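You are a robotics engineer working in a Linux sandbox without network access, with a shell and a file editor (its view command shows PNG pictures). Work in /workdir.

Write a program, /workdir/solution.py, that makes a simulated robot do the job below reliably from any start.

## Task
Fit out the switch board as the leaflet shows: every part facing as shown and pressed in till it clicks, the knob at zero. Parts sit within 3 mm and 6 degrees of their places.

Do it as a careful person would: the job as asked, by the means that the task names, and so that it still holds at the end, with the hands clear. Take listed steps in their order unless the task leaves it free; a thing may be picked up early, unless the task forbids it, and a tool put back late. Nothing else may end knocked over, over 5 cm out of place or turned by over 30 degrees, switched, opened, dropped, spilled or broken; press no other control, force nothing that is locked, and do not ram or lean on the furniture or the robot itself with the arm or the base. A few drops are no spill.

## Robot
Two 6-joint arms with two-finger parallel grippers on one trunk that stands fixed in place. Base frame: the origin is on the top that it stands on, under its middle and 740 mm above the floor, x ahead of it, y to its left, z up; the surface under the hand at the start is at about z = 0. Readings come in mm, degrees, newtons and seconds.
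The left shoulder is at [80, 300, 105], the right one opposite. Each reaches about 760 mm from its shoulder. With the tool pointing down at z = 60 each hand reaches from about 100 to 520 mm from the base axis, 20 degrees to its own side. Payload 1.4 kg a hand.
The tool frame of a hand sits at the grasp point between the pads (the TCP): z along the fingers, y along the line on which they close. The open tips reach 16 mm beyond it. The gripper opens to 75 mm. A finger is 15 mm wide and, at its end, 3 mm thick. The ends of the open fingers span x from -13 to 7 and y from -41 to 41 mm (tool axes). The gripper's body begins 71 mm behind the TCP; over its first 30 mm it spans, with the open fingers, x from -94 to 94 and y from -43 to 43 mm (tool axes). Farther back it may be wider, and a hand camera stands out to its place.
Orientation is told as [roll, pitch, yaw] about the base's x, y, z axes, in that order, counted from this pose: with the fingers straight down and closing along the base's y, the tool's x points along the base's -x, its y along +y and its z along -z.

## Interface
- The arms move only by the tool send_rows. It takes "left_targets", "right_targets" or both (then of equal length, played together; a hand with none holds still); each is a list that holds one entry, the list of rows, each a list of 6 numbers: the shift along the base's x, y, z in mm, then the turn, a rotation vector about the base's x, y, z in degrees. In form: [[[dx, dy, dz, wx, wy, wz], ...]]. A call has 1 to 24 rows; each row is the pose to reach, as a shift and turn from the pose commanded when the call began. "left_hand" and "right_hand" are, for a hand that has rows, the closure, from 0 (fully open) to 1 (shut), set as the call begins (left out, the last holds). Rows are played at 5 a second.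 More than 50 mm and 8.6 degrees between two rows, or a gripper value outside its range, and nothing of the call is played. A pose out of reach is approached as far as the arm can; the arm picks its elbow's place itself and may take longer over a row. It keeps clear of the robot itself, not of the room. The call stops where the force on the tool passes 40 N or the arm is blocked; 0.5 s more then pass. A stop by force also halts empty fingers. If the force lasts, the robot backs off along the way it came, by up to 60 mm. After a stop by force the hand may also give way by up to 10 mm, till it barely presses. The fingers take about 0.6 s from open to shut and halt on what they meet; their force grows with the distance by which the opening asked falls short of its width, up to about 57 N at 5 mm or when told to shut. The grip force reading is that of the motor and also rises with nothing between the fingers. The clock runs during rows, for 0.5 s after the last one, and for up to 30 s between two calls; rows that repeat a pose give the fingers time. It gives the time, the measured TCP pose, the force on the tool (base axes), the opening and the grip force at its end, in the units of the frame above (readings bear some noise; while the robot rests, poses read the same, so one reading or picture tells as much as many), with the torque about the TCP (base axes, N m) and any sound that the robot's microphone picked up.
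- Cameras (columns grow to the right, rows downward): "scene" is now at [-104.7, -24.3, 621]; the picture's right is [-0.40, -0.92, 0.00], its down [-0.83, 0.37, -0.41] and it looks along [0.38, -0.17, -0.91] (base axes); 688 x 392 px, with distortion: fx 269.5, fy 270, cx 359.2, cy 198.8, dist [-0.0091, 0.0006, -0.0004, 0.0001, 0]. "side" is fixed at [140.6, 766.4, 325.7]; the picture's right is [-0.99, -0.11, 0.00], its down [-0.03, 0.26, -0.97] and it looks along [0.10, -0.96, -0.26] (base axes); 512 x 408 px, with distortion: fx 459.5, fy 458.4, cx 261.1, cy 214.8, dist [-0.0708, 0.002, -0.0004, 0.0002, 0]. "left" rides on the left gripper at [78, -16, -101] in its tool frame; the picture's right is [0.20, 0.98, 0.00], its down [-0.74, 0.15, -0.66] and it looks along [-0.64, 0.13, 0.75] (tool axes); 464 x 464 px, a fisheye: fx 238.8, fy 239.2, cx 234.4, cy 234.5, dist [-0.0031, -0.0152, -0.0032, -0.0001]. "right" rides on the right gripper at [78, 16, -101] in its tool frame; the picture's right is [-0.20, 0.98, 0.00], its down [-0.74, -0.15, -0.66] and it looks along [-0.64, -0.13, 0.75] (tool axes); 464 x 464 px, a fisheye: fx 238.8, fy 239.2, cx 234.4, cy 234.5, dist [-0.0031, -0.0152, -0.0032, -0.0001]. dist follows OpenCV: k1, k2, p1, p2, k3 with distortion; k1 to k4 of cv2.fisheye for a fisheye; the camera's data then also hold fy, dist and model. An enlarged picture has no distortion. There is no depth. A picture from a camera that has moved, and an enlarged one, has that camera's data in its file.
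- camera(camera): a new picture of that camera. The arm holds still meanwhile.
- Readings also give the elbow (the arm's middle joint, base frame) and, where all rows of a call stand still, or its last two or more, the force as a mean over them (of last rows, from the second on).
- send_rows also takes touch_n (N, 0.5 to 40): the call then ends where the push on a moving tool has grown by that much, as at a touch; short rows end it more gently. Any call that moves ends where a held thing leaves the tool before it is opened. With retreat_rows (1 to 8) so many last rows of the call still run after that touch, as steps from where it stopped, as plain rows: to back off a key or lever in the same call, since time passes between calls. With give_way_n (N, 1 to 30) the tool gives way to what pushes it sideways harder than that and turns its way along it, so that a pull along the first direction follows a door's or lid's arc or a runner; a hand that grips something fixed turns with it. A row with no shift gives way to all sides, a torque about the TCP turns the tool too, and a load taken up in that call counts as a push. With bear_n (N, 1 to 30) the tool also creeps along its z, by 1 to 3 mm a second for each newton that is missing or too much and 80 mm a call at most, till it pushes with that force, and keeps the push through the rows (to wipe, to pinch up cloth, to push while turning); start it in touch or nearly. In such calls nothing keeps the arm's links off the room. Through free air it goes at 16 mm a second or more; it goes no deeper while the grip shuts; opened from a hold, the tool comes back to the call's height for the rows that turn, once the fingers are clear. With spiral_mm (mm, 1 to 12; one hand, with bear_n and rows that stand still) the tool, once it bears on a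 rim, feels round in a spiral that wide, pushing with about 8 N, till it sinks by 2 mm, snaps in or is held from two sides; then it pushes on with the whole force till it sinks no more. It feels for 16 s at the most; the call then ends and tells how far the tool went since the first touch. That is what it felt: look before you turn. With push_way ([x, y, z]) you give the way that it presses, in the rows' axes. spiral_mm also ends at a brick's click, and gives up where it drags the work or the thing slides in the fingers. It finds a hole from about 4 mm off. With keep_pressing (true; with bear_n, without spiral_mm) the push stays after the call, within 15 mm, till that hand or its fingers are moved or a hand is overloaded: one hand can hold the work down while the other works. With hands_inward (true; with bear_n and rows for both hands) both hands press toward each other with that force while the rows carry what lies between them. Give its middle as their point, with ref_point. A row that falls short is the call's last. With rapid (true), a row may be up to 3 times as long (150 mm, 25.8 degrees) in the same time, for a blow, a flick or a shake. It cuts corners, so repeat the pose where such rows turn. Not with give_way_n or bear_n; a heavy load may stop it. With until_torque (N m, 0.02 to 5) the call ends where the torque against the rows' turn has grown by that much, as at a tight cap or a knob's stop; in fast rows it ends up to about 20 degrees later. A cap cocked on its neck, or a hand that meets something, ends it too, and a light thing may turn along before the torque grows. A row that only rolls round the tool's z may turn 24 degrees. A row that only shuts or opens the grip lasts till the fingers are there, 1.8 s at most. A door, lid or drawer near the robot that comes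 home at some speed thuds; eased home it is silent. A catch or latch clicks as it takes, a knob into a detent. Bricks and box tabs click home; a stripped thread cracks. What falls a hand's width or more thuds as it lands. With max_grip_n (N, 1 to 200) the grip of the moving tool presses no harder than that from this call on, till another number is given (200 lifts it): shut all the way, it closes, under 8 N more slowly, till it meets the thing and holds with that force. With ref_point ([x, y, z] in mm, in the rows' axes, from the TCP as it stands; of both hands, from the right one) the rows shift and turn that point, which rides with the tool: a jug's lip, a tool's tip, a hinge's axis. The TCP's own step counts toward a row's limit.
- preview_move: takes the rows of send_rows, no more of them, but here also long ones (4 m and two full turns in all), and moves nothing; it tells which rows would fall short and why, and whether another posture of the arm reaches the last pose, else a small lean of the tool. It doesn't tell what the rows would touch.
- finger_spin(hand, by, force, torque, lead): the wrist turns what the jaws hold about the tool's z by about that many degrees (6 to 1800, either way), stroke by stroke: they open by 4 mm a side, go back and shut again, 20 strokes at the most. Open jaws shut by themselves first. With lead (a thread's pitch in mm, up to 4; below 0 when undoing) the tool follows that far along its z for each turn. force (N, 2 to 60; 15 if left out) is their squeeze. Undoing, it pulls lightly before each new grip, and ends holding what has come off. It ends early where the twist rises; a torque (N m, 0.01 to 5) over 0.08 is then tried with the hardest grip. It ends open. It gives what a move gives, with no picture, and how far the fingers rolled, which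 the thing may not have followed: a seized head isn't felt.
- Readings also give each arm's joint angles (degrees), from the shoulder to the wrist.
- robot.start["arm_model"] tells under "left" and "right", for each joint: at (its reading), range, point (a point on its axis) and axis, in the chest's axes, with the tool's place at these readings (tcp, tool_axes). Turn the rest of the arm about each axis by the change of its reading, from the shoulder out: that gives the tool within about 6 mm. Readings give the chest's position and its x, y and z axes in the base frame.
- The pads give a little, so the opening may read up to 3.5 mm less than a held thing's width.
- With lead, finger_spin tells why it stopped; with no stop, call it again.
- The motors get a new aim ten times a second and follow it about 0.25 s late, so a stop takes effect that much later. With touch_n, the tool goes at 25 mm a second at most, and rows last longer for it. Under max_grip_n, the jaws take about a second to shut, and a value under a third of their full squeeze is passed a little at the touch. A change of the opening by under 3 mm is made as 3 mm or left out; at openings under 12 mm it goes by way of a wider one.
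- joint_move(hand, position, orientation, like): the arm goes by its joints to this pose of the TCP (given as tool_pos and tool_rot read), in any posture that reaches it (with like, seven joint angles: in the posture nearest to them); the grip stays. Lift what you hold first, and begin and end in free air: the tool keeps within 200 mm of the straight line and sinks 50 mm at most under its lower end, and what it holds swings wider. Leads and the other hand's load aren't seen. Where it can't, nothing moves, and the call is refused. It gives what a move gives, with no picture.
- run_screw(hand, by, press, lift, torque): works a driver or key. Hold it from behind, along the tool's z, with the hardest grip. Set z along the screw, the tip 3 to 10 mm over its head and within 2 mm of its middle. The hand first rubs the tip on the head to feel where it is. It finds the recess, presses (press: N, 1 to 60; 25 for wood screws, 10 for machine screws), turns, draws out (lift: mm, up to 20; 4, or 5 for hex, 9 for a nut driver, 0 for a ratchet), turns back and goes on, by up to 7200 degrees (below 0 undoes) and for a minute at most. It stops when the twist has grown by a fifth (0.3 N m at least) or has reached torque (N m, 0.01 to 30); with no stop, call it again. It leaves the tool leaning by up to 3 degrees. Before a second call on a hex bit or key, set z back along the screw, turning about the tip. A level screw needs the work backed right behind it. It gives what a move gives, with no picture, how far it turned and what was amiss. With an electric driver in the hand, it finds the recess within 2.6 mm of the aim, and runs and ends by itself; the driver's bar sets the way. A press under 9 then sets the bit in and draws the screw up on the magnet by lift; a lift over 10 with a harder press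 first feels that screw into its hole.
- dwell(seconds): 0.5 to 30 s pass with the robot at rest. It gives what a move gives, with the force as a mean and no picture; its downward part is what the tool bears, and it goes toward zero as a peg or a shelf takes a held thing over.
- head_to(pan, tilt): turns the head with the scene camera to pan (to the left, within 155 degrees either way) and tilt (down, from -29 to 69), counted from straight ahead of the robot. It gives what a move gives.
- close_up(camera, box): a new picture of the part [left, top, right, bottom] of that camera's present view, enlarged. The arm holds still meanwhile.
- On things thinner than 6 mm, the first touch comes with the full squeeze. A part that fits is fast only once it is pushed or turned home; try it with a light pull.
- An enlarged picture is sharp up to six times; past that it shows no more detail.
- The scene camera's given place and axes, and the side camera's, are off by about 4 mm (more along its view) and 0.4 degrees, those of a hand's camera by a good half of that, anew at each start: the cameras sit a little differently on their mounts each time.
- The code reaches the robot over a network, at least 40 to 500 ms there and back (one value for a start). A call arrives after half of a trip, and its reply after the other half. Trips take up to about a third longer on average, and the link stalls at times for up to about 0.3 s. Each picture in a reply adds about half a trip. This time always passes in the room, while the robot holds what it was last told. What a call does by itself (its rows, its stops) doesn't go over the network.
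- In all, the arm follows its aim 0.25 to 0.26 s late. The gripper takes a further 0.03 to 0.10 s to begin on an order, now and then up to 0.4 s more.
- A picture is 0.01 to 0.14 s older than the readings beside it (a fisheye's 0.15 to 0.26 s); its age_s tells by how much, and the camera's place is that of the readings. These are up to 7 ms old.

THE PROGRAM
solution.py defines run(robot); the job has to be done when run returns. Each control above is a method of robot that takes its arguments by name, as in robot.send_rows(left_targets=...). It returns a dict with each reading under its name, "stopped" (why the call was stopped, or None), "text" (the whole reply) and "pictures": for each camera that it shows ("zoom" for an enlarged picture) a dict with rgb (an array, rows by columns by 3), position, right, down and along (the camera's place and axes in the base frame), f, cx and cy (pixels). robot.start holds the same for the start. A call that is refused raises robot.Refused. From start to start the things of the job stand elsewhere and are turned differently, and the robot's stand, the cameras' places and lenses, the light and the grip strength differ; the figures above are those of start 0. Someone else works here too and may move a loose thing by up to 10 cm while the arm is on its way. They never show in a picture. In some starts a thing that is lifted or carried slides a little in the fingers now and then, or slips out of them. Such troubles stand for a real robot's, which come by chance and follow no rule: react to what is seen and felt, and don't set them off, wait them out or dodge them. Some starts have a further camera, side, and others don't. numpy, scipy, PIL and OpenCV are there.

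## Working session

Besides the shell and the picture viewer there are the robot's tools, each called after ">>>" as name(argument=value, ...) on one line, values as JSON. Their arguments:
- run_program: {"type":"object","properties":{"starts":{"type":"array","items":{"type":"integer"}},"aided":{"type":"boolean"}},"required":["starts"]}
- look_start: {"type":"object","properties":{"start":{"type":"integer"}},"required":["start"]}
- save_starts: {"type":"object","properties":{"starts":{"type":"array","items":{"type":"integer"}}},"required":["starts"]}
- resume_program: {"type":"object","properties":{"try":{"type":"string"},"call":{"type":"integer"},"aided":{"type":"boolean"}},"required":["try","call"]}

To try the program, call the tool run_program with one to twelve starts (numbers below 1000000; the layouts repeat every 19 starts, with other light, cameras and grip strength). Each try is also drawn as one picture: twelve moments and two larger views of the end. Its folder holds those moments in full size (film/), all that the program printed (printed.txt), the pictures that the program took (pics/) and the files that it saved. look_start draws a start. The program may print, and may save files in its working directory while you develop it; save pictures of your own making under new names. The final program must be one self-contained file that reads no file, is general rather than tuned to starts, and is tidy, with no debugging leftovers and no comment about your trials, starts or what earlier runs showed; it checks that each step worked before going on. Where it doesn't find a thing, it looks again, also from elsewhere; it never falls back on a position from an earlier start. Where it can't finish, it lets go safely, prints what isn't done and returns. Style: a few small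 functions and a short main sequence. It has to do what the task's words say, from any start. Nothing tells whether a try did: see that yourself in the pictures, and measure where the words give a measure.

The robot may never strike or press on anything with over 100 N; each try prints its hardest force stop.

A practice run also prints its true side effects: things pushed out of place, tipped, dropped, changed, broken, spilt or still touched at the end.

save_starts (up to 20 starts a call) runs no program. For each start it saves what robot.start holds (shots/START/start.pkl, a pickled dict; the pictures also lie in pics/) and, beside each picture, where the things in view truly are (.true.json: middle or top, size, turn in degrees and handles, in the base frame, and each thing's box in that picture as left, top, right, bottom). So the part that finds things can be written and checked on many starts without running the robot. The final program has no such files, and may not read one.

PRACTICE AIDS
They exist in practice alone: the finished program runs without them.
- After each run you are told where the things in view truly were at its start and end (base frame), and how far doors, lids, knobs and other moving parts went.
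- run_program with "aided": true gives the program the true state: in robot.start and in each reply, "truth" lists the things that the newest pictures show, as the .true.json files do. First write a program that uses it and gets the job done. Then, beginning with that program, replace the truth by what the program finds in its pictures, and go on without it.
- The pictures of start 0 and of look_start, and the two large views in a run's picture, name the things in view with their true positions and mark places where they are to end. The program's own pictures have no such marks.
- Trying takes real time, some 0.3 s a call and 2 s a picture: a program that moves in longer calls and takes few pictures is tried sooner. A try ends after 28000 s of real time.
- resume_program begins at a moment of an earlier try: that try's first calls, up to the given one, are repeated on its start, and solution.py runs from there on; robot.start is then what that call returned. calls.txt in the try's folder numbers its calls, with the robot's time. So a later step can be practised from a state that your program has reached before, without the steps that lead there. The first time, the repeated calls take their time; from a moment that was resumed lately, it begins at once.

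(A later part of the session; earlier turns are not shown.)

```bash
cd /workdir && ls && cat build.sh && wc -l src/*.py exp/*.py && cat src/10_geom.py src/20_models.py
```

```text
__pycache__
ba.py
ba2.py
build.sh
core.py
dev.py
exp
mont.py
pics
runs
setg.py
shots
show.py
solution.py
src
start0
summ.sh
#!/bin/bash
# usage: build.sh [extra files]
cd /workdir; cat src/*.py > core.py; cat core.py "$@" > solution.py; python3 -m py_compile solution.py
   64 src/10_geom.py
  159 src/20_models.py
  185 src/30_fit.py
   43 src/40_kin.py
  185 src/50_hand.py
   49 src/60_job.py
  225 src/70_flow.py
   26 exp/aid.py
    5 exp/common.py
   42 exp/e1.py
   29 exp/e2.py
   60 exp/e3.py
   13 exp/e4.py
   41 exp/e5.py
   19 exp/e6.py
   53 exp/k.py
   25 exp/trace.py
 1223 total
"""Fits out a modular switch board with two arms, guided by the head camera and the hand cameras."""
from collections import namedtuple

import cv2
import numpy as np
from scipy.spatial import ConvexHull
from scipy.spatial.transform import Rotation


# ---------------------------------------------------------------- poses

def pose(xyz=(0, 0, 0), yaw=0.0, pitch=0.0, roll=0.0):
    T = np.eye(4)
    T[:3, :3] = Rotation.from_euler("xyz", [roll, pitch, yaw], degrees=True).as_matrix()
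    T[:3, 3] = xyz
    return T


def shift(x=0.0, y=0.0, z=0.0):
    return pose((x, y, z))


def inv(T):
    return np.linalg.inv(T)


def carry(T, points):
    return np.asarray(points, float) @ T[:3, :3].T + T[:3, 3]


def moved(T, step):
    """T shifted (mm) and turned about its own origin (degrees), both along the outer frame's axes."""
    U = T.copy()
    U[:3, 3] += step[:3]
    U[:3, :3] = Rotation.from_rotvec(step[3:], degrees=True).as_matrix() @ T[:3, :3]
    return U


def step_to(T, U):
    """The step for which moved(T, step) is U."""
    return np.r_[U[:3, 3] - T[:3, 3], Rotation.from_matrix(U[:3, :3] @ T[:3, :3].T).as_rotvec(degrees=True)]


def parts_of(step, mm, degrees):
    """Into how many parts a step is to be cut so that none is longer than this."""
    return int(max(norm(step[:3]) / mm, norm(step[3:]) / degrees)) + 1


def yaw_of(T):
    return np.degrees(np.arctan2(T[1, 0], T[0, 0]))


def lean_of(T):
    return np.degrees(np.arccos(np.clip(T[2, 2], -1, 1)))


def unit(v):
    return v / np.maximum(np.linalg.norm(v, axis=-1, keepdims=True), 1e-9)


def norm(v):
    return float(np.linalg.norm(v))


# ---------------------------------------------------------------- shapes
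# A thing's frame: x along the rows, y toward the board's upper edge, z out of its face, origin under its foot.
# A tint is the direction in RGB in which a piece differs from what surrounds it; ANY is any contrast.

LIGHT, DARK, ANY = (0.4, 0.5, 0.77), (-0.58, -0.58, -0.58), (0, 0, 0)
REDDER, YELLOWER, GREENER = (0.85, -0.35, -0.4), (0.65, 0.5, -0.57), (-0.6, -0.3, -0.74)
BLUER, PURPLER, BRASS = (0.1, 0.5, 0.86), ANY, ANY


def oblong(w, l, x=0.0, y=0.0):
    return np.array([[-w, -l], [w, -l], [w, l], [-w, l]]) / 2 + [x, y]


def disc(d, x=0.0, y=0.0, n=24):
    a = np.arange(n) * 2 * np.pi / n
    return np.c_[np.cos(a), np.sin(a)] * d / 2 + [x, y]


def stack(*layers):
    """The corners of a convex body, given as (outline, height) layers."""
    return np.vstack([np.c_[outline, np.full(len(outline), z)] for outline, z in layers])


def block(outline, z0, z1, bevel=0.0):
    inner = outline - bevel * (np.sign(outline - outline.mean(0)) if len(outline) == 4 else unit(outline - outline.mean(0)))
    return stack((outline, z0), (outline, z1 - bevel), (inner, z1))


def ball(width, height, n):
    return stack(*[(disc(width * np.cos(a), n=4 * n), height / 2 * np.sin(a)) for a in np.linspace(-np.pi / 2, np.pi / 2, 2 * n + 1)])


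class Shape:
    """Convex bodies and flat marks, kept as points along their edges and as half spaces that hide things."""

    def __init__(self, spacing=1.5):
        self.spacing, self.rows, self.bodies = spacing, [], []

    def _edge(self, a, b, n1, n2, inside, tint):
        length = norm(b - a)
        n = max(1, int(length / self.spacing))
        if length > 0.7:
            self.rows += [np.r_[a + (b - a) * (i + 0.5) / n, (b - a) / length, n1, n2, inside, tint] for i in range(n)]

    def body(self, corners, tint=None):
        hull = ConvexHull(corners)
        self.bodies.append((np.unique(hull.equations.round(5), axis=0), corners))
        for i, j in ([] if tint is None else np.argwhere(hull.neighbors > np.arange(len(hull.neighbors))[:, None])):
            n1, n2 = hull.equations[i, :3], hull.equations[hull.neighbors[i, j], :3]
            if n1 @ n2 < 0.9999:
                self._edge(*corners[np.delete(hull.simplices[i], j)], n1, n2, corners.mean(0), tint)
        return self

    def mark(self, outline, z, tint, T=np.eye(4)):
        corners = carry(T, stack((outline, z)))
        for a, b in zip(corners, np.roll(corners, 1, 0)):
            self._edge(a, b, T[:3, 2], -T[:3, 2], corners.mean(0), tint)
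        return self

    def done(self):
        """Drops the edges along which two bodies join."""
        rows = np.array(self.rows).reshape(-1, 6, 3)
        for a, b in ((2, 3), (3, 2)):
            for planes, _ in self.bodies:
                probes = rows[:, 0] + 0.3 * rows[:, a] - 0.1 * rows[:, b]
                rows = rows[np.any(probes @ planes[:, :3].T + planes[:, 3] > 0, 1) | (np.sum(rows[:, a] * rows[:, b], 1) < -0.999)]
        self.rows = rows
        return self

    @property
    def height(self):
        return max(corners[:, 2].max() for _, corners in self.bodies)

    @property
    def radius(self):
        return np.linalg.norm(self.rows[:, 0, :2], axis=1).max()

    def joined(self, other, T):
        """This shape with another fixed to it at pose T."""
        both, rows = Shape(), other.rows @ T[:3, :3].T
        rows[:, [0, 4]] += T[:3, 3]
        rows[:, 5] = other.rows[:, 5]
        both.rows = np.concatenate([self.rows, rows])
        both.bodies = self.bodies + [(planes @ inv(T), carry(T, corners)) for planes, corners in other.bodies]
        return both


G = dict(bc=1.58, bh=3.3, bw=19.35, bl=40.14, pw=21.68, pl=44.25, pz=24.63, bev=0.05, rw=18.5, rl=38.57, rz=36.04, ra=5.57, mw=12.46, ml=4.52, my=14.29, lw=13.43, ll=23.37, lz=36.32, fh=9.64, eh=8.04, ey=10.98, sh=6.24, sx=9.49, sy=-11.01, gx=-13.75, gy=19.36, gw=12.14, gl=4.06, sp=6.98, xw=200.0, xl=150.0, xz=35.09, sw=20.56, sl=40.9, pitch=22.5, row=34.0, ly=65.95, lbw=60.31, lbl=11.5, cw=136.95, cl=46.64, kd=26.69, kt=26.87, kz=5.62, kb=1.44, kmw=3.15, kml=11.0, kmy=6.77, fd=16.91, fz=13.98, fb=0.91, nw=40.03, nl=41.88, nz0=13.79, nz1=33.32, nb=4.08, nd=32.22, nh=14.71, npe=7.0, np=4.66, npc=0.05, nph=0.69, fp=8.01, fpc=0.74, fph=0.8, cW=220.0, cL=170.39, cb=0.2, cz=7.41, tw=242.57, tl=255.18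, tr=10.7, tz=14.39, ndb=31.91, bw2=41.81, pw2=44.27)
PITCH, ROW, BOX_TOP, SHOULDER, FACE = 22.5, 34.0, 38.0, 25.0, 33.0


def module(wide, tint):
    w, l, c = G['bw2'] if wide else G['bw'], G['bl'], G['bc']
    s = Shape().body(stack((oblong(w - 2 * c, l - 2 * c), 0), (oblong(w, l), G['bh']), (oblong(w, l), G['pz'])), ANY)
    return s.body(block(oblong(G['pw2'] if wide else G['pw'], G['pl']), G['pz'], FACE, G['bev']), tint)


def rocker(tint, mark_tint):
    T = pose((0, 0, G['rz']), roll=G['ra'])
    s = module(False, tint).body(carry(T, block(oblong(G['rw'], G['rl']), -5, 0, 0.3)), tint)
    return s.mark(oblong(G['mw'], G['ml'], 0, G['my']), 0.1, mark_tint, T)


def finger(side):
    """One finger in the tool's axes, with its pad at y = 0."""
    layers = [(np.array([[back, inner], [front, inner], [front, outer], [back, outer]]) * [1, side], z) for z, back, front, inner, outer in [
        (16, -4, 5.7, 0.3, 2.7), (14.5, -7.7, 5.9, 0.3, 3.3), (-11, -29.4, 5.8, 1, 7.9), (-28, -45.5, 6.1, 2.4, 14.6), (-52, -95, 8, 2, 25), (-62, -95, 8, 2, 25)]]
    s = Shape(1.0).body(stack(*layers[:3]), DARK).body(stack(*layers[2:4]), DARK).body(stack(*layers[3:5])).body(stack(*layers[4:]))
    s.rows = [row for row in s.rows if abs(row[5]) > 0.1 or row[2] > 15]
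    return s


def make_shapes():
    box = Shape(2.5).body(block(oblong(G['xw'], G['xl']), G['xz'], BOX_TOP), DARK).body(block(oblong(203, 153), 0, 35))
    box.mark(oblong(G['lbw'], G['lbl'], 0, G['ly']), BOX_TOP, YELLOWER)
    for x, y, wide in [(-2.5, 1, 0), (-1.5, 1, 0), (-.5, 1, 0), (.5, 1, 0), (2, 1, 1), (-2.5, -1, 0), (-1.5, -1, 0), (-.5, -1, 0), (1, -1, 1), (2.5, -1, 0)]:
        box.mark(oblong(G['sw'] + wide * G['pitch'], G['sl'], x * G['pitch'], y * G['row']), BOX_TOP, ANY)
    socket = module(True, LIGHT).mark(disc(G['eh'], 0, G['ey']), FACE, DARK)
    for x in (-1, 1):
        socket.mark(disc(G['sh'], x * G['sx'], G['sy']), FACE, DARK)
    regulator = module(True, BLUER).mark(oblong(G['gw'], G['gl'], G['gx'], G['gy']), FACE, REDDER)
    regulator.body(block(disc(G['sp'], n=12), FACE, 43, 0.5), DARK)
    core = block(oblong(G['nw'] - 2 * G['nb'], G['nl'] - 2 * G['nb']), G['nz0'] + G['nb'], G['nz1'] - G['nb'])
    lamp = Shape().body((core[:, None] + ball(2 * G['nb'], 2 * G['nb'], 3)).reshape(-1, 3), PURPLER)
    lamp.body(ball(G['nd'], 2 * G['nh'], 6) + [0, 0, 51 - G['nh']], LIGHT).mark(disc(G['ndb'], n=32), G['nz1'], LIGHT)
    for d, x, y in [(G['npe'], 0, 11), (G['np'], -9.5, -11), (G['np'], 9.5, -11)]:
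        lamp.body(stack((disc(d - 2 * G['npc'], x, y, 12), 0), (disc(d, x, y, 12), G['nph']), (disc(d, x, y, 12), G['nz0'])), BRASS)
    carrier = Shape().body(block(disc(G['fd']), G['fz'], 30, G['fb']), ANY)
    carrier.body(stack((disc(G['fp'] - 2 * G['fpc'], n=16), 0), (disc(G['fp'], n=16), G['fph']), (disc(G['fp'], n=16), G['fz'])), BRASS)
    knob = Shape().body(block(disc(G['kd']), 0, G['kz']), ANY).body(block(disc(G['kt']), G['kz'], 17, G['kb']), ANY)
    knob.mark(oblong(G['kmw'], G['kml'], 0, G['kmy']), 17, LIGHT)
    cover, cw, cl, W, L = Shape(2.5), G['cw'], G['cl'], G['cW'], G['cL'] / 2
    for w, l, x, y in [(W, 2 * ROW - cl, 0, 0)] + [p for k in (-1, 1) for p in [
            (W, L - ROW - cl / 2, 0, k * (L + ROW + cl / 2) / 2), ((W - cw) / 2, cl, k * (W + cw) / 4, ROW), ((W - cw) / 2, cl, k * (W + cw) / 4, -ROW)]]:
        cover.body(block(oblong(w, l, x, y), 0, G['cz']), ANY)
    rim = (oblong(G['tw'] - 2 * G['tr'], G['tl'] - 2 * G['tr'])[:, None] + disc(2 * G['tr'], n=16)).reshape(-1, 2)
    shapes = dict(cover=cover, tray=Shape(4).mark(rim[ConvexHull(rim).vertices], G['tz'], (-0.85, -0.5, 0)),
        box=box, switch=rocker(LIGHT, (0, -0.7, -0.7)), geyser=rocker(REDDER, (0, 0.7, 0.7)), socket=socket, regulator=regulator,
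        pilot=module(False, LIGHT).body(block(oblong(G['lw'], G['ll']), FACE, G['lz'], 0.5), GREENER),
        fuse=module(False, YELLOWER).mark(disc(G['fh']), FACE, DARK), lamp=lamp, knob=knob, palm=Shape().body(block(oblong(112, 90, -39), -140, -60)), finger=finger(1), thumb=finger(-1),
        carrier=carrier)
    return {kind: shape.done() for kind, shape in shapes.items()}


SHAPES = make_shapes()


class Thing:
    def __init__(self, kind, T, own=None):
        self.kind, self.T, self.own, self.match, self.seen = kind, T, own, 0.0, 0

    def placed(self, T):
        return Thing(self.kind, T, self.own)

    @property
    def shape(self):
        return self.own or SHAPES[self.kind]
```

```bash
cd /workdir && cat src/30_fit.py src/40_kin.py
```

```text
# ---------------------------------------------------------------- pictures and edge fitting

class View:
    """A picture with its camera; T is the camera's pose in the world and is refined by fit().

    riders are the things that move with the camera, in its own axes."""

    def __init__(self, picture):
        self.data, self.rgb = picture, np.asarray(picture["rgb"])
        self.smooth = cv2.GaussianBlur(self.rgb.astype(np.float32), (0, 0), 0.7)
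        self.T = np.eye(4)
        self.T[:3, :3] = Rotation.from_matrix(np.array([picture[k] for k in ("right", "down", "along")]).T).as_matrix()
        self.T[:3, 3] = picture["position"]
        self.fisheye = picture.get("model") == "fisheye"
        self.riders = []

    def project(self, points):
        d, (x, y, z) = self.data, np.moveaxis(carry(inv(self.T), points), -1, 0)
        if self.fisheye:
            r = np.hypot(x, y) + 1e-9
            a = np.minimum(np.arctan2(r, z), 1.35)
            scale = a * np.polyval(list(d["dist"])[::-1] + [1], a * a) / r
            x, y = x * scale, y * scale
        else:
            k1, k2, p1, p2, _ = d.get("dist", np.zeros(5))
            x, y = x / np.maximum(z, 1), y / np.maximum(z, 1)
            r2 = np.minimum(x * x + y * y, 4)
            scale = 1 + k1 * r2 + k2 * r2 * r2
            x, y = x * scale + 2 * p1 * x * y + p2 * (r2 + 2 * x * x), y * scale + 2 * p2 * x * y + p1 * (r2 + 2 * y * y)
        return np.stack([d["cx"] + d["f"] * x, d["cy"] + d.get("fy", d["f"]) * y], -1)

    def holds(self, uv, margin=4):
        h, w = self.rgb.shape[:2]
        ok = (uv[..., 0] > margin) & (uv[..., 0] < w - margin) & (uv[..., 1] > margin) & (uv[..., 1] < h - margin)
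        return ok & (np.linalg.norm(uv - [self.data["cx"], self.data["cy"]], axis=-1) < 0.52 * w if self.fisheye else True)

    def colours(self, uv, image=None):
        flat = uv.reshape(len(uv), -1, 2).astype(np.float32)
        found = cv2.remap(self.smooth if image is None else image, flat, None, cv2.INTER_LINEAR, borderMode=cv2.BORDER_REPLICATE)
        return found.reshape(uv.shape[:-1] + (-1,))


def hidden(points, eye, things, margin=-0.15):
    """Which points lie behind a body of one of the things, seen from eye."""
    out = np.zeros(len(points), bool)
    for thing in things:
        p, e = carry(inv(thing.T), points), carry(inv(thing.T), eye)
        rays = unit(p - e)
        for planes, corners in thing.shape.bodies:
            centre = corners.mean(0)
            near = np.flatnonzero(~out & (np.linalg.norm(np.cross(rays, centre - e), axis=1) < np.linalg.norm(corners - centre, axis=1).max() + 2))
            height, slope = p[near] @ planes[:, :3].T + planes[:, 3] - margin, (e - p[near]) @ planes[:, :3].T
            t = -height / np.where(np.abs(slope) < 1e-9, 1e-9, slope)
            enter, leave = np.where(slope < 0, t, 0).max(1, initial=0), np.where(slope >= 0, t, 1).min(1, initial=1)
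            out[near] = enter < leave
    return out


def outline(view, thing, others):
    """The rows of a thing's shape that lie on a visible outline."""
    rows, eye = thing.shape.rows, carry(inv(thing.T), view.T[:3, 3])
    ray = eye - rows[:, 0]
    rows = rows[(np.sum(ray * rows[:, 2], 1) > 0) != (np.sum(ray * rows[:, 3], 1) > 0)]
    rows = rows[view.holds(view.project(carry(thing.T, rows[:, 0])))]
    rows = rows[~hidden(carry(inv(view.T) @ thing.T, rows[:, 0]), np.zeros(3), view.riders, 1.0)]
    return rows[~hidden(carry(thing.T, rows[:, 0]), view.T[:3, 3], [thing] + [o for o in others if o is not thing])]


def trace(view, T, rows):
    """World points, their pixels, the inward normals there, and pixels along the normal per mm of world shift."""
    points = carry(T, rows[:, 0])
    uv = view.project(points)
    slopes = np.stack([view.project(points + 0.1 * axis) - uv for axis in np.eye(3)], -1) * 10
    along = unit(np.einsum("nij,nj->ni", slopes, rows[:, 1] @ T[:3, :3].T))
    normal = along[:, ::-1] * [1, -1]
    normal *= np.where(np.einsum("ni,nij,nj->n", normal, slopes, carry(T, rows[:, 4]) - points) < 0, -1, 1)[:, None]
    return points, uv, normal, np.einsum("ni,nij->nj", normal, slopes)


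def contrast(change, tint):
    """How much a colour change across an edge looks like that edge."""
    signed = np.sum(change * tint, -1)
    return np.where(np.any(tint != 0, -1), np.maximum(signed, 0), 0.8 * np.linalg.norm(change, axis=-1))


def find_edges(view, uv, normal, tint, reach):
    """For each point, the offset along its normal to the likeliest edge within reach, and that edge's weight."""
    s = np.arange(-reach - 1.5, reach + 1.6, 0.5)
    line = uv[:, None] + s[None, :, None] * normal[:, None]
    along = (normal[:, ::-1] * [1, -1])[:, None]
    profile = sum(view.colours(line + k * along) for k in (-1.3, 0, 1.3)) / 3
    strength = contrast(profile[:, 4:] - profile[:, :-4], tint[:, None])
    relative = strength / (profile[:, 2:-2].mean(-1) + 25)
    peak = (strength[:, 1:-1] >= strength[:, :-2]) & (strength[:, 1:-1] > strength[:, 2:])
    worth = peak * relative[:, 1:-1] ** 2 / (relative[:, 1:-1] ** 2 + 0.12 ** 2)
    best, n = np.argmax(worth * np.exp(-0.5 * (s[3:-3] / (0.7 * reach)) ** 2), 1), np.arange(len(uv))
    a, b, c = strength[n, best], strength[n, best + 1], strength[n, best + 2]
    return s[3:-3][best] + 0.25 * np.clip((a - c) / np.minimum(a - 2 * b + c, -1e-6), -1, 1), worth[n, best]


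def fit(view, slack, free, others=(), reaches=(5, 4, 3, 2, 1.5, 1.5), anchors=None):
    """Refines the camera's pose and those of the free things so that their outlines lie on the picture's edges.

    slack is how far the camera may be off and free maps each thing to its own: 6 numbers in mm and degrees."""
    things = list(free)
    everything = things + [o for o in others if o not in free]
    start = [(anchors or {}).get(t, t.T).copy() for t in [view] + things]
    prior = 1 / np.concatenate([slack] + [free[t] for t in things]) ** 2
    for turn, reach in enumerate(reaches):
        if turn % 2 == 0:
            rows = [outline(view, t, everything) for t in things]
        blocks, found = [], []
        for k, t in enumerate(things):
            t.seen, t.match = len(rows[k]), 0.0
            if t.seen:
                points, uv, normal, slope = trace(view, t.T, rows[k])
                offset, weight = find_edges(view, uv, normal, rows[k][:, 5], reach)
                J = np.zeros((len(uv), len(prior)))
                J[:, :6] = -np.c_[slope, np.radians(np.cross(points - view.T[:3, 3], slope))]
                J[:, 6 * k + 6:6 * k + 12] = np.c_[slope, np.radians(np.cross(points - t.T[:3, 3], slope))]
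                blocks.append(J)
                found.append(np.c_[offset, weight])
                t.match = float(np.mean(weight * np.exp(-0.5 * (offset / 1.0) ** 2)))
        if not blocks:
            return
        J, (offset, weight) = np.vstack(blocks), np.vstack(found).T
        back = np.concatenate([step_to(now, was) for now, was in zip([view.T] + [t.T for t in things], start)])
        step = np.zeros(len(prior))
        for scale in np.array([0.8, 0.5, 0.35, 0.3]) * reach:
            w = weight / (1 + ((offset - J @ step) / scale) ** 2) ** 2 / (0.4 * reach) ** 2
            step = np.linalg.solve(J.T @ (J * w[:, None]) + np.diag(prior), J.T @ (w * offset) + prior * back)
        view.T = moved(view.T, step[:6])
        for k, t in enumerate(things):
            t.T = moved(t.T, step[6 * k + 6:6 * k + 12])


def total_match(things):
    return sum(t.match * t.seen for t in things) / max(sum(t.seen for t in things), 1)


def likely_steps(view, things, others, slack):
    """The steps of the camera, within slack, that bring the things' outlines best onto edges, patch by patch."""
    parts = [(t, outline(view, t, others)) for t in things]
    parts = [(*trace(view, t.T, rows)[:3], rows[:, 5], np.full(len(rows), k)) for k, (t, rows) in enumerate(parts) if len(rows)]
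    if not parts:
        return []
    points, uv, normal, tint, owner = (np.concatenate(p)[::1 + sum(map(len, p)) // 700] for p in zip(*parts))
    patch = np.unique(np.c_[owner, uv // 70], axis=0, return_inverse=True)[1].ravel()
    member = (patch == np.arange(patch.max() + 1)[:, None]).astype(np.float32)
    centres = member @ points / member.sum(1)[:, None]
    slopes = np.stack([view.project(carry(view.T @ inv(moved(view.T, 0.1 * e)), centres)) - view.project(centres) for e in np.eye(6)], -1) * 10
    pace = np.clip(2.5 * np.median(np.linalg.norm(slopes * slack, axis=2)) / 18, 1.0, 4.0)
    soft = np.log(cv2.GaussianBlur(view.smooth, (0, 0), 0.6 * pace) + 25)
    spots = uv[:, None] + pace * np.stack(np.meshgrid(*[np.arange(-18, 19)] * 2), -1).reshape(1, -1, 2)
    strength = contrast(view.colours(spots + pace * normal[:, None], soft) - view.colours(spots - pace * normal[:, None], soft), tint[:, None])
    maps = (member @ (strength / (strength + 0.25))).reshape(-1, 37, 37) / member.sum(1)[:, None, None]
    maps = (maps - maps.mean((1, 2), keepdims=True)).clip(0) ** 2 * member.sum(1)[:, None, None] / len(uv)
    rng = np.random.default_rng(0)
    swarms = rng.normal(size=(4, 2000, 6)) * np.array([0.5, 1, 1, 1.3])[:, None, None]
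    for blur in (2.0, 1.5, 1.0, 0.7, 0.5, 0.5):
        table = np.pad([cv2.GaussianBlur(m, (0, 0), blur) for m in maps], [(0, 0), (1, 1), (1, 1)])
        u, v = np.rint(np.einsum("pij,snj->isnp", slopes * slack / pace, swarms) + 19).astype(int).clip(0, 38)
        score = np.log(table[np.arange(len(maps)), v, u].sum(-1) + 1e-9) - 0.02 * np.sum(swarms ** 2, -1)
        best = np.take_along_axis(swarms, np.argsort(-score)[:, :30, None], 1)
        a, b, c = (best[:, rng.integers(30, size=1000)] for _ in range(3))
        swarms = np.concatenate([best, a + 0.5 * (b - c) + 0.05 * blur * rng.normal(size=a.shape)], 1)
    return best[:, 0] * slack


FIXED = np.full(6, 1e-3)


def locate_camera(view, things, others, slack):
    """Finds the camera's pose from things whose places are known; returns how well they match."""
    start, best, tried = view.T.copy(), (-1.0, view.T.copy()), []
    for step in [np.zeros(6), *likely_steps(view, things, others, slack)]:
        if all(np.abs((step - other) / slack).max() > 0.3 for other in tried):
            tried.append(step)
            view.T = moved(start, step)
            fit(view, slack, {t: FIXED for t in things}, others, (5, 4, 3, 2), {view: start})
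            best = max(best, (total_match(things), view.T.copy()), key=lambda b: b[0])
    view.T = best[1]
    return best[0]


# ---------------------------------------------------------------- kinematics

DOWN = np.diag([-1.0, 1, -1, 1])
JOINTS = [0, 1, 3, 4, 5, 6]
LEVER = np.array([1, 1, 1, 3.5, 3.5, 3.5])


class Chain:
    """An arm's six joints, in degrees."""

    def __init__(self, model, chest):
        self.q0, self.range = np.array(model["at"])[JOINTS], np.array(model["range"])[JOINTS]
        self.points, self.axes = np.array(model["point"])[JOINTS] + chest, unit(np.array(model["axis"])[JOINTS])
        self.tool = shift(*np.add(model["tcp"], chest))
        self.tool[:3, :3] = Rotation.from_matrix(np.array(model["tool_axes"]).T).as_matrix()

    def forward(self, q, slopes=False):
        T, axes, points = np.eye(4), [], []
        for R, axis, point in zip(Rotation.from_rotvec(self.axes * (q - self.q0)[:, None], degrees=True).as_matrix(), self.axes, self.points):
            axes.append(T[:3, :3] @ axis)
            points.append(carry(T, point))
            T = T @ np.r_[np.c_[R, point - R @ point], [[0, 0, 0, 1]]]
        T = T @ self.tool
        return (T, np.c_[np.radians(np.cross(axes, T[:3, 3] - points)), axes].T) if slopes else T

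    def inverse(self, target, q=None, margin=3.0):
        """The joint angles nearest to a tool pose, and by how much they miss it."""
        q = self.q0 if q is None else q
        for _ in range(40):
            T, J = self.forward(q, True)
            miss, J = step_to(T, target) * LEVER, J * LEVER[:, None]
            step = np.linalg.solve(J.T @ J + 0.01 * np.eye(6), J.T @ miss)
            was, q = q, np.clip(q + step * min(1, 25 / max(np.abs(step).max(), 1e-9)), self.range[:, 0] + margin, self.range[:, 1] - margin)
            if np.abs(q - was).max() < 0.003:
                break
        return q, norm(miss)


def read_pose(reply, side):
    roll, pitch, yaw = reply[side + "_tool_rot"]
    return pose(reply[side + "_tool_pos"], yaw, pitch, roll) @ DOWN
```

```bash
cd /workdir && cat src/50_hand.py src/60_job.py
```

```text
# ---------------------------------------------------------------- hands

SAG = np.array([0, 2.8, -2.3, 2.9, 0, 0])
CRUISE = 108.0
STIFFNESS = np.radians([85, 85, 85, 5.7, 5.7, 5.7]) * 1000


def slack(mm, degrees):
    return np.array([mm] * 3 + [degrees] * 3, float)


def at_height(T, z):
    return shift(z=z - T[2, 3]) @ T


class Mishap(Exception):
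    """A step that didn't work."""


class Hand:
    """An arm with its gripper and camera. Poses are true ones; sightings tell how the readings differ from them.

    A joint trails its aim by bias + drag when it moves up and by bias - drag when it moves down."""

    def __init__(self, robot, side):
        self.robot, self.side = robot, side
        self.chain = Chain(robot.start["arm_model"][side], robot.start["chest position"])
        self.bias, self.drag = np.array([0, -0.3, 0.23, -0.2, -0.12, 0.1]), np.array([0.43, 1.3, 1.05, 0.95, 1.0, 0.9])
        self.reading, self.sightings, self.weights, self.travelled = read_pose(robot.start, side), [], [], 0.0
        self.held, self.grip, self.grasped, self.clicks = None, None, 0.0, 0
        self.note(robot.start)
        self.aim = self.q
        self.lens = View(robot.start["pictures"][side])
        self.lens.T = nominal = inv(self.reading) @ self.lens.T
        fingers = self.parts()[:2]
        locate_camera(self.lens, fingers, fingers, slack(2, 0.2))
        fit(self.lens, slack(2, 0.2), {t: FIXED for t in fingers}, anchors={self.lens: nominal})

    def parts(self):
        return [Thing("finger", shift(y=self.width / 2)), Thing("thumb", shift(y=-self.width / 2)), Thing("palm", np.eye(4))]

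    def note(self, reply):
        was, self.reading = self.reading, read_pose(reply, self.side)
        self.travelled += norm(step_to(was, self.reading) * LEVER)
        self.q = self.chain.inverse(self.reading, np.array(reply[self.side + "_joint angles"])[JOINTS], 0)[0]
        self.width, self.force = reply[self.side + "_width"], np.array(reply[self.side + "_wrist_force"])
        self.clicks += any(word in reply.get("text", "") for word in ("snap", "click"))

    def _traits(self, reading):
        q = self.chain.inverse(reading, self.q)[0]
        J = self.chain.forward(q, True)[1]
        return q, J, self.travelled, step_to(self.chain.forward(q), self.chain.forward(q + SAG))

    @staticmethod
    def _covariance(a, b):
        near = np.exp(-0.5 * np.sum(((a[0] - b[0]) / [50, 35, 35, 35, 40, 90]) ** 2))
        recent = np.exp(-abs(a[2] - b[2]) / 150 - 0.5 * np.sum(((a[0] - b[0]) / 25) ** 2))
        return a[1] @ b[1].T + np.diag(slack(16, 1) * (1 + 0.5 * near + 0.08 * recent))

    def sighted(self, T):
        """Notes the present true pose. Of past sightings the latest are kept, and one for each posture."""
        here = self._traits(self.reading)
        older = [s for s in self.sightings[:-4] if all(np.abs(s[0][0] - later[0][0]).max() > 6 for later in self.sightings[-4:])]
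        past = self.sightings = older[-30:] + self.sightings[-4:] + [(here, step_to(self.reading, T) - here[3])]
        K = np.block([[self._covariance(a, b) for b, _ in past] for a, _ in past]) + np.diag(np.tile(slack(0.02, 0.002), len(past)))
        self.weights = np.linalg.solve(K, np.concatenate([e for _, e in past])).reshape(-1, 6)

    def error(self, reading):
        """The step from a read pose to the true one, by a Gaussian process over the sightings."""
        here = self._traits(reading)
        return here[3] + sum(self._covariance(here, b) @ w for (b, _), w in zip(self.sightings, self.weights))

    @property
    def T(self):
        return moved(self.reading, self.error(self.reading))

    def as_read(self, T):
        reading = T
        for _ in range(3):
            reading = moved(reading, step_to(moved(reading, self.error(reading)), T))
        return reading

    def send(self, aims, width=None, **options):
        """Plays joint aims; False if the robot stopped short."""
        rows, last = [], self.aim
        for aim in np.clip(aims, self.chain.range[:, 0] + 1, self.chain.range[:, 1] - 1):
            n = parts_of(step_to(self.chain.forward(last), self.chain.forward(aim)), 44, 7.5)
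            rows += [last + (aim - last) * (i + 1) / n for i in range(n)]
            last = aim
        if width is not None:
            options[self.side + "_hand"] = float(np.clip(1 - width / 75, 0, 1))
        for i in range(0, len(rows), 24):
            origin = self.chain.forward(self.aim)
            options[self.side + "_targets"] = [[step_to(origin, self.chain.forward(q)).round(3).tolist() for q in rows[i:i + 24]]]
            reply = self.robot.send_rows(**options)
            self.note(reply)
            self.aim = rows[i:i + 24][-1]
            if reply["stopped"]:
                self.relax()
            if self.held and self.width < self.grasped - 5:
                self.held.T, lost, self.held = self.T @ self.grip, self.held, None
                raise Mishap(f"the {lost.kind} slipped out of the fingers")
            if reply["stopped"]:
                return False
        return True

    def relax(self):
        """Sets the robot's aim to where the arm is, which ends any push and makes the aim known again."""
        self.aim = self.q
        roll, pitch, yaw = Rotation.from_matrix((self.reading @ DOWN)[:3, :3]).as_euler("xyz", degrees=True)
        self.note(self.robot.joint_move(hand=self.side, position=self.reading[:3, 3].tolist(), orientation=[roll, pitch, yaw],
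                                        like=np.insert(self.q, 2, 0).tolist()))

    def follow(self, joints, width=None):
        """Leads the joints through these angles, aiming past each by what its friction holds back."""
        joints = np.array([self.q, *joints])
        way = np.sign(np.gradient(joints, axis=0)) * (np.ptp(joints, axis=0) > 0.2)
        aims = joints + self.bias + way * self.drag
        return self.send([*aims, aims[-1]], width)

    def move(self, *targets, pace=40.0, width=None):
        """Moves the tool along straight lines, pace mm at a time."""
        joints, start = [self.q], self.reading
        for target in map(self.as_read, targets):
            step = step_to(start, target)
            n = parts_of(step, pace, 7)
            for i in range(n):
                joints.append(self.chain.inverse(moved(start, step * (i + 1) / n), joints[-1])[0])
            start = target
        return self.follow(joints[1:], width)

    def rise(self):
        if self.T[2, 3] < CRUISE - 8:
            self.move(at_height(self.T, CRUISE), pace=15)

    def travel(self, T, width=None):
        """Goes up, and then by the joints to above a pose."""
        self.rise()
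        start, end = self.q, self.chain.inverse(self.as_read(at_height(T, max(CRUISE, T[2, 3]))))[0]
        floor = min(self.reading[2, 3], self.chain.forward(end)[2, 3])
        joints = np.linspace(start, end, int(np.abs((end - start) / [6, 6, 6, 8, 8, 9]).max()) + 2)[1:]
        self.follow([self.chain.inverse(at_height(U, max(floor, U[2, 3])), q)[0] for q in joints for U in [self.chain.forward(q)]], width)

    def reaches(self, T):
        """Whether the tool gets to a pose and to above it, with room for a run-up."""
        q, miss = self.chain.inverse(self.as_read(T), margin=6)
        return miss < 0.5 and self.chain.inverse(self.as_read(shift(z=45) @ T), q, margin=5)[1] < 0.5

    def settle(self, T):
        """Comes to a pose with a short run-up of every joint, from above and in the sense in which the tool sinks."""
        goal = self.as_read(T)
        q = self.chain.inverse(goal, self.q)[0]
        sinking = np.linalg.solve(self.chain.forward(q, True)[1], [0, 0, -1, 0, 0, 0])
        way = np.r_[1, np.sign(sinking[1:4]), 1, 1]
        aim = q + self.bias + way * self.drag
        run_up = way * (2 * self.drag + np.r_[1, np.clip(np.abs(sinking[1:4]) * 12, 1, 2.5), 1.3, 1.3])
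        self.send([aim - k * run_up for k in (1, 1, 1, 0.6, 0.4, 0.2, 0, 0)])
        short = np.clip(q - self.q, -1, 1)
        self.bias, self.drag = self.bias + 0.35 * short, self.drag + 0.15 * way * short

    def push(self, T, point, newtons):
        """Aims so that this point of the tool, stopped at pose T, bears straight down with about that force."""
        q = self.chain.inverse(self.as_read(T), self.q)[0]
        force = np.array([0, 0, -newtons])
        J = self.chain.forward(q, True)[1]
        give = (np.degrees(J[:3].T @ force) + J[3:].T @ np.cross(T[:3, :3] @ point, force)) / STIFFNESS
        aim = q + self.bias + give + np.clip(give, -self.drag, self.drag)
        return self.send([self.aim + (aim - self.aim) * k for k in (0.25, 0.5, 0.75, 1, 1, 1)])

    def jaws(self, width):
        self.send([self.aim] * 4, width)

    def picture(self, centre=None, half=80):
        """A view through the hand's camera, enlarged about a point of the tool if one is given; posed in the tool's axes."""
        if centre is None:
            view = View(self.robot.camera(camera=self.side)["pictures"][self.side])
        else:
            u, v = self.lens.project(centre)
            view = View(self.robot.close_up(camera=self.side, box=[u - half, v - half, u + half, v + half])["pictures"]["zoom"])
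        view.T = self.lens.T
        riders = self.parts() + ([Thing(self.held.kind, self.grip)] if self.held else [])
        view.riders = [Thing(t.kind, inv(view.T) @ t.T) for t in riders]
        return view


# ---------------------------------------------------------------- seeing with a hand

ON_THE_TABLE = np.array([1.0, 1.0, 0.2, 0.1, 0.1, 1.5])
PAD, TIP = np.array([-2.5, 0, 10]), np.array([2.0, 0, 16])
ROUND = ("carrier", "knob")


def look(hand, things):
    """Finds the hand's true pose, and refines those of the things, from a picture."""
    view, things = hand.picture(), [t for t in things if t is not hand.held]
    view.T = guess = hand.T @ view.T
    room = slack(5, 2) if hand.sightings else slack(8, 3)
    match = locate_camera(view, things, things, room)
    fit(view, room, {t: ON_THE_TABLE for t in things}, anchors={view: guess})
    if match > 0.3:
        hand.sighted(view.T @ inv(hand.lens.T))
    return view


def squared(kind, grip):
    """A held part's pose in the tool as flat pads leave it: midway between them and square to them."""
    across = grip[1, :3] * [1, 1, 0] if kind in ROUND else np.round(grip[1, :3])
    square = moved(grip, np.r_[0, 0, 0, np.degrees(np.cross(grip[:3, :3] @ unit(across), [0, 1, 0]))])
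    square[1, 3] = 0
    return square


def examine(hand, things):
    """Finds from a close view how the held part sits in the fingers, and refines the hand's pose."""
    view, things = hand.picture(None if hand.held.kind == "cover" else np.array([0, 0, 18])), [t for t in things if t is not hand.held]
    riders, part = view.riders, Thing(hand.held.kind, hand.grip)
    around = [t.placed(inv(hand.T) @ t.T) for t in things]
    view.riders = riders[:-1]
    locate_camera(view, [part], around, slack(3, 1))
    part.T, view.T = hand.lens.T @ inv(view.T) @ part.T, hand.lens.T
    fit(view, FIXED, {part: np.array([4, 0.7, 4, 1, 5, 1])}, around, (6, 5, 4, 3, 2, 2), {part: squared(part.kind, part.T)})
    hand.grip = part.T
    view.riders[3:] = [Thing(part.kind, inv(view.T) @ part.T)]
    view.T = hand.T @ view.T
    fit(view, slack(0.5, 0.2), {t: FIXED for t in things}, reaches=(4, 3, 2, 2))
    hand.sighted(view.T @ inv(hand.lens.T))
    return view, part


def tool_at(T, point, turn, tilt):
    """The tool's pose with a point of its own at the origin of T, leaning by tilt toward its camera."""
    return T @ pose((0, 0, 0), turn, -tilt) @ DOWN @ shift(*-point)
```

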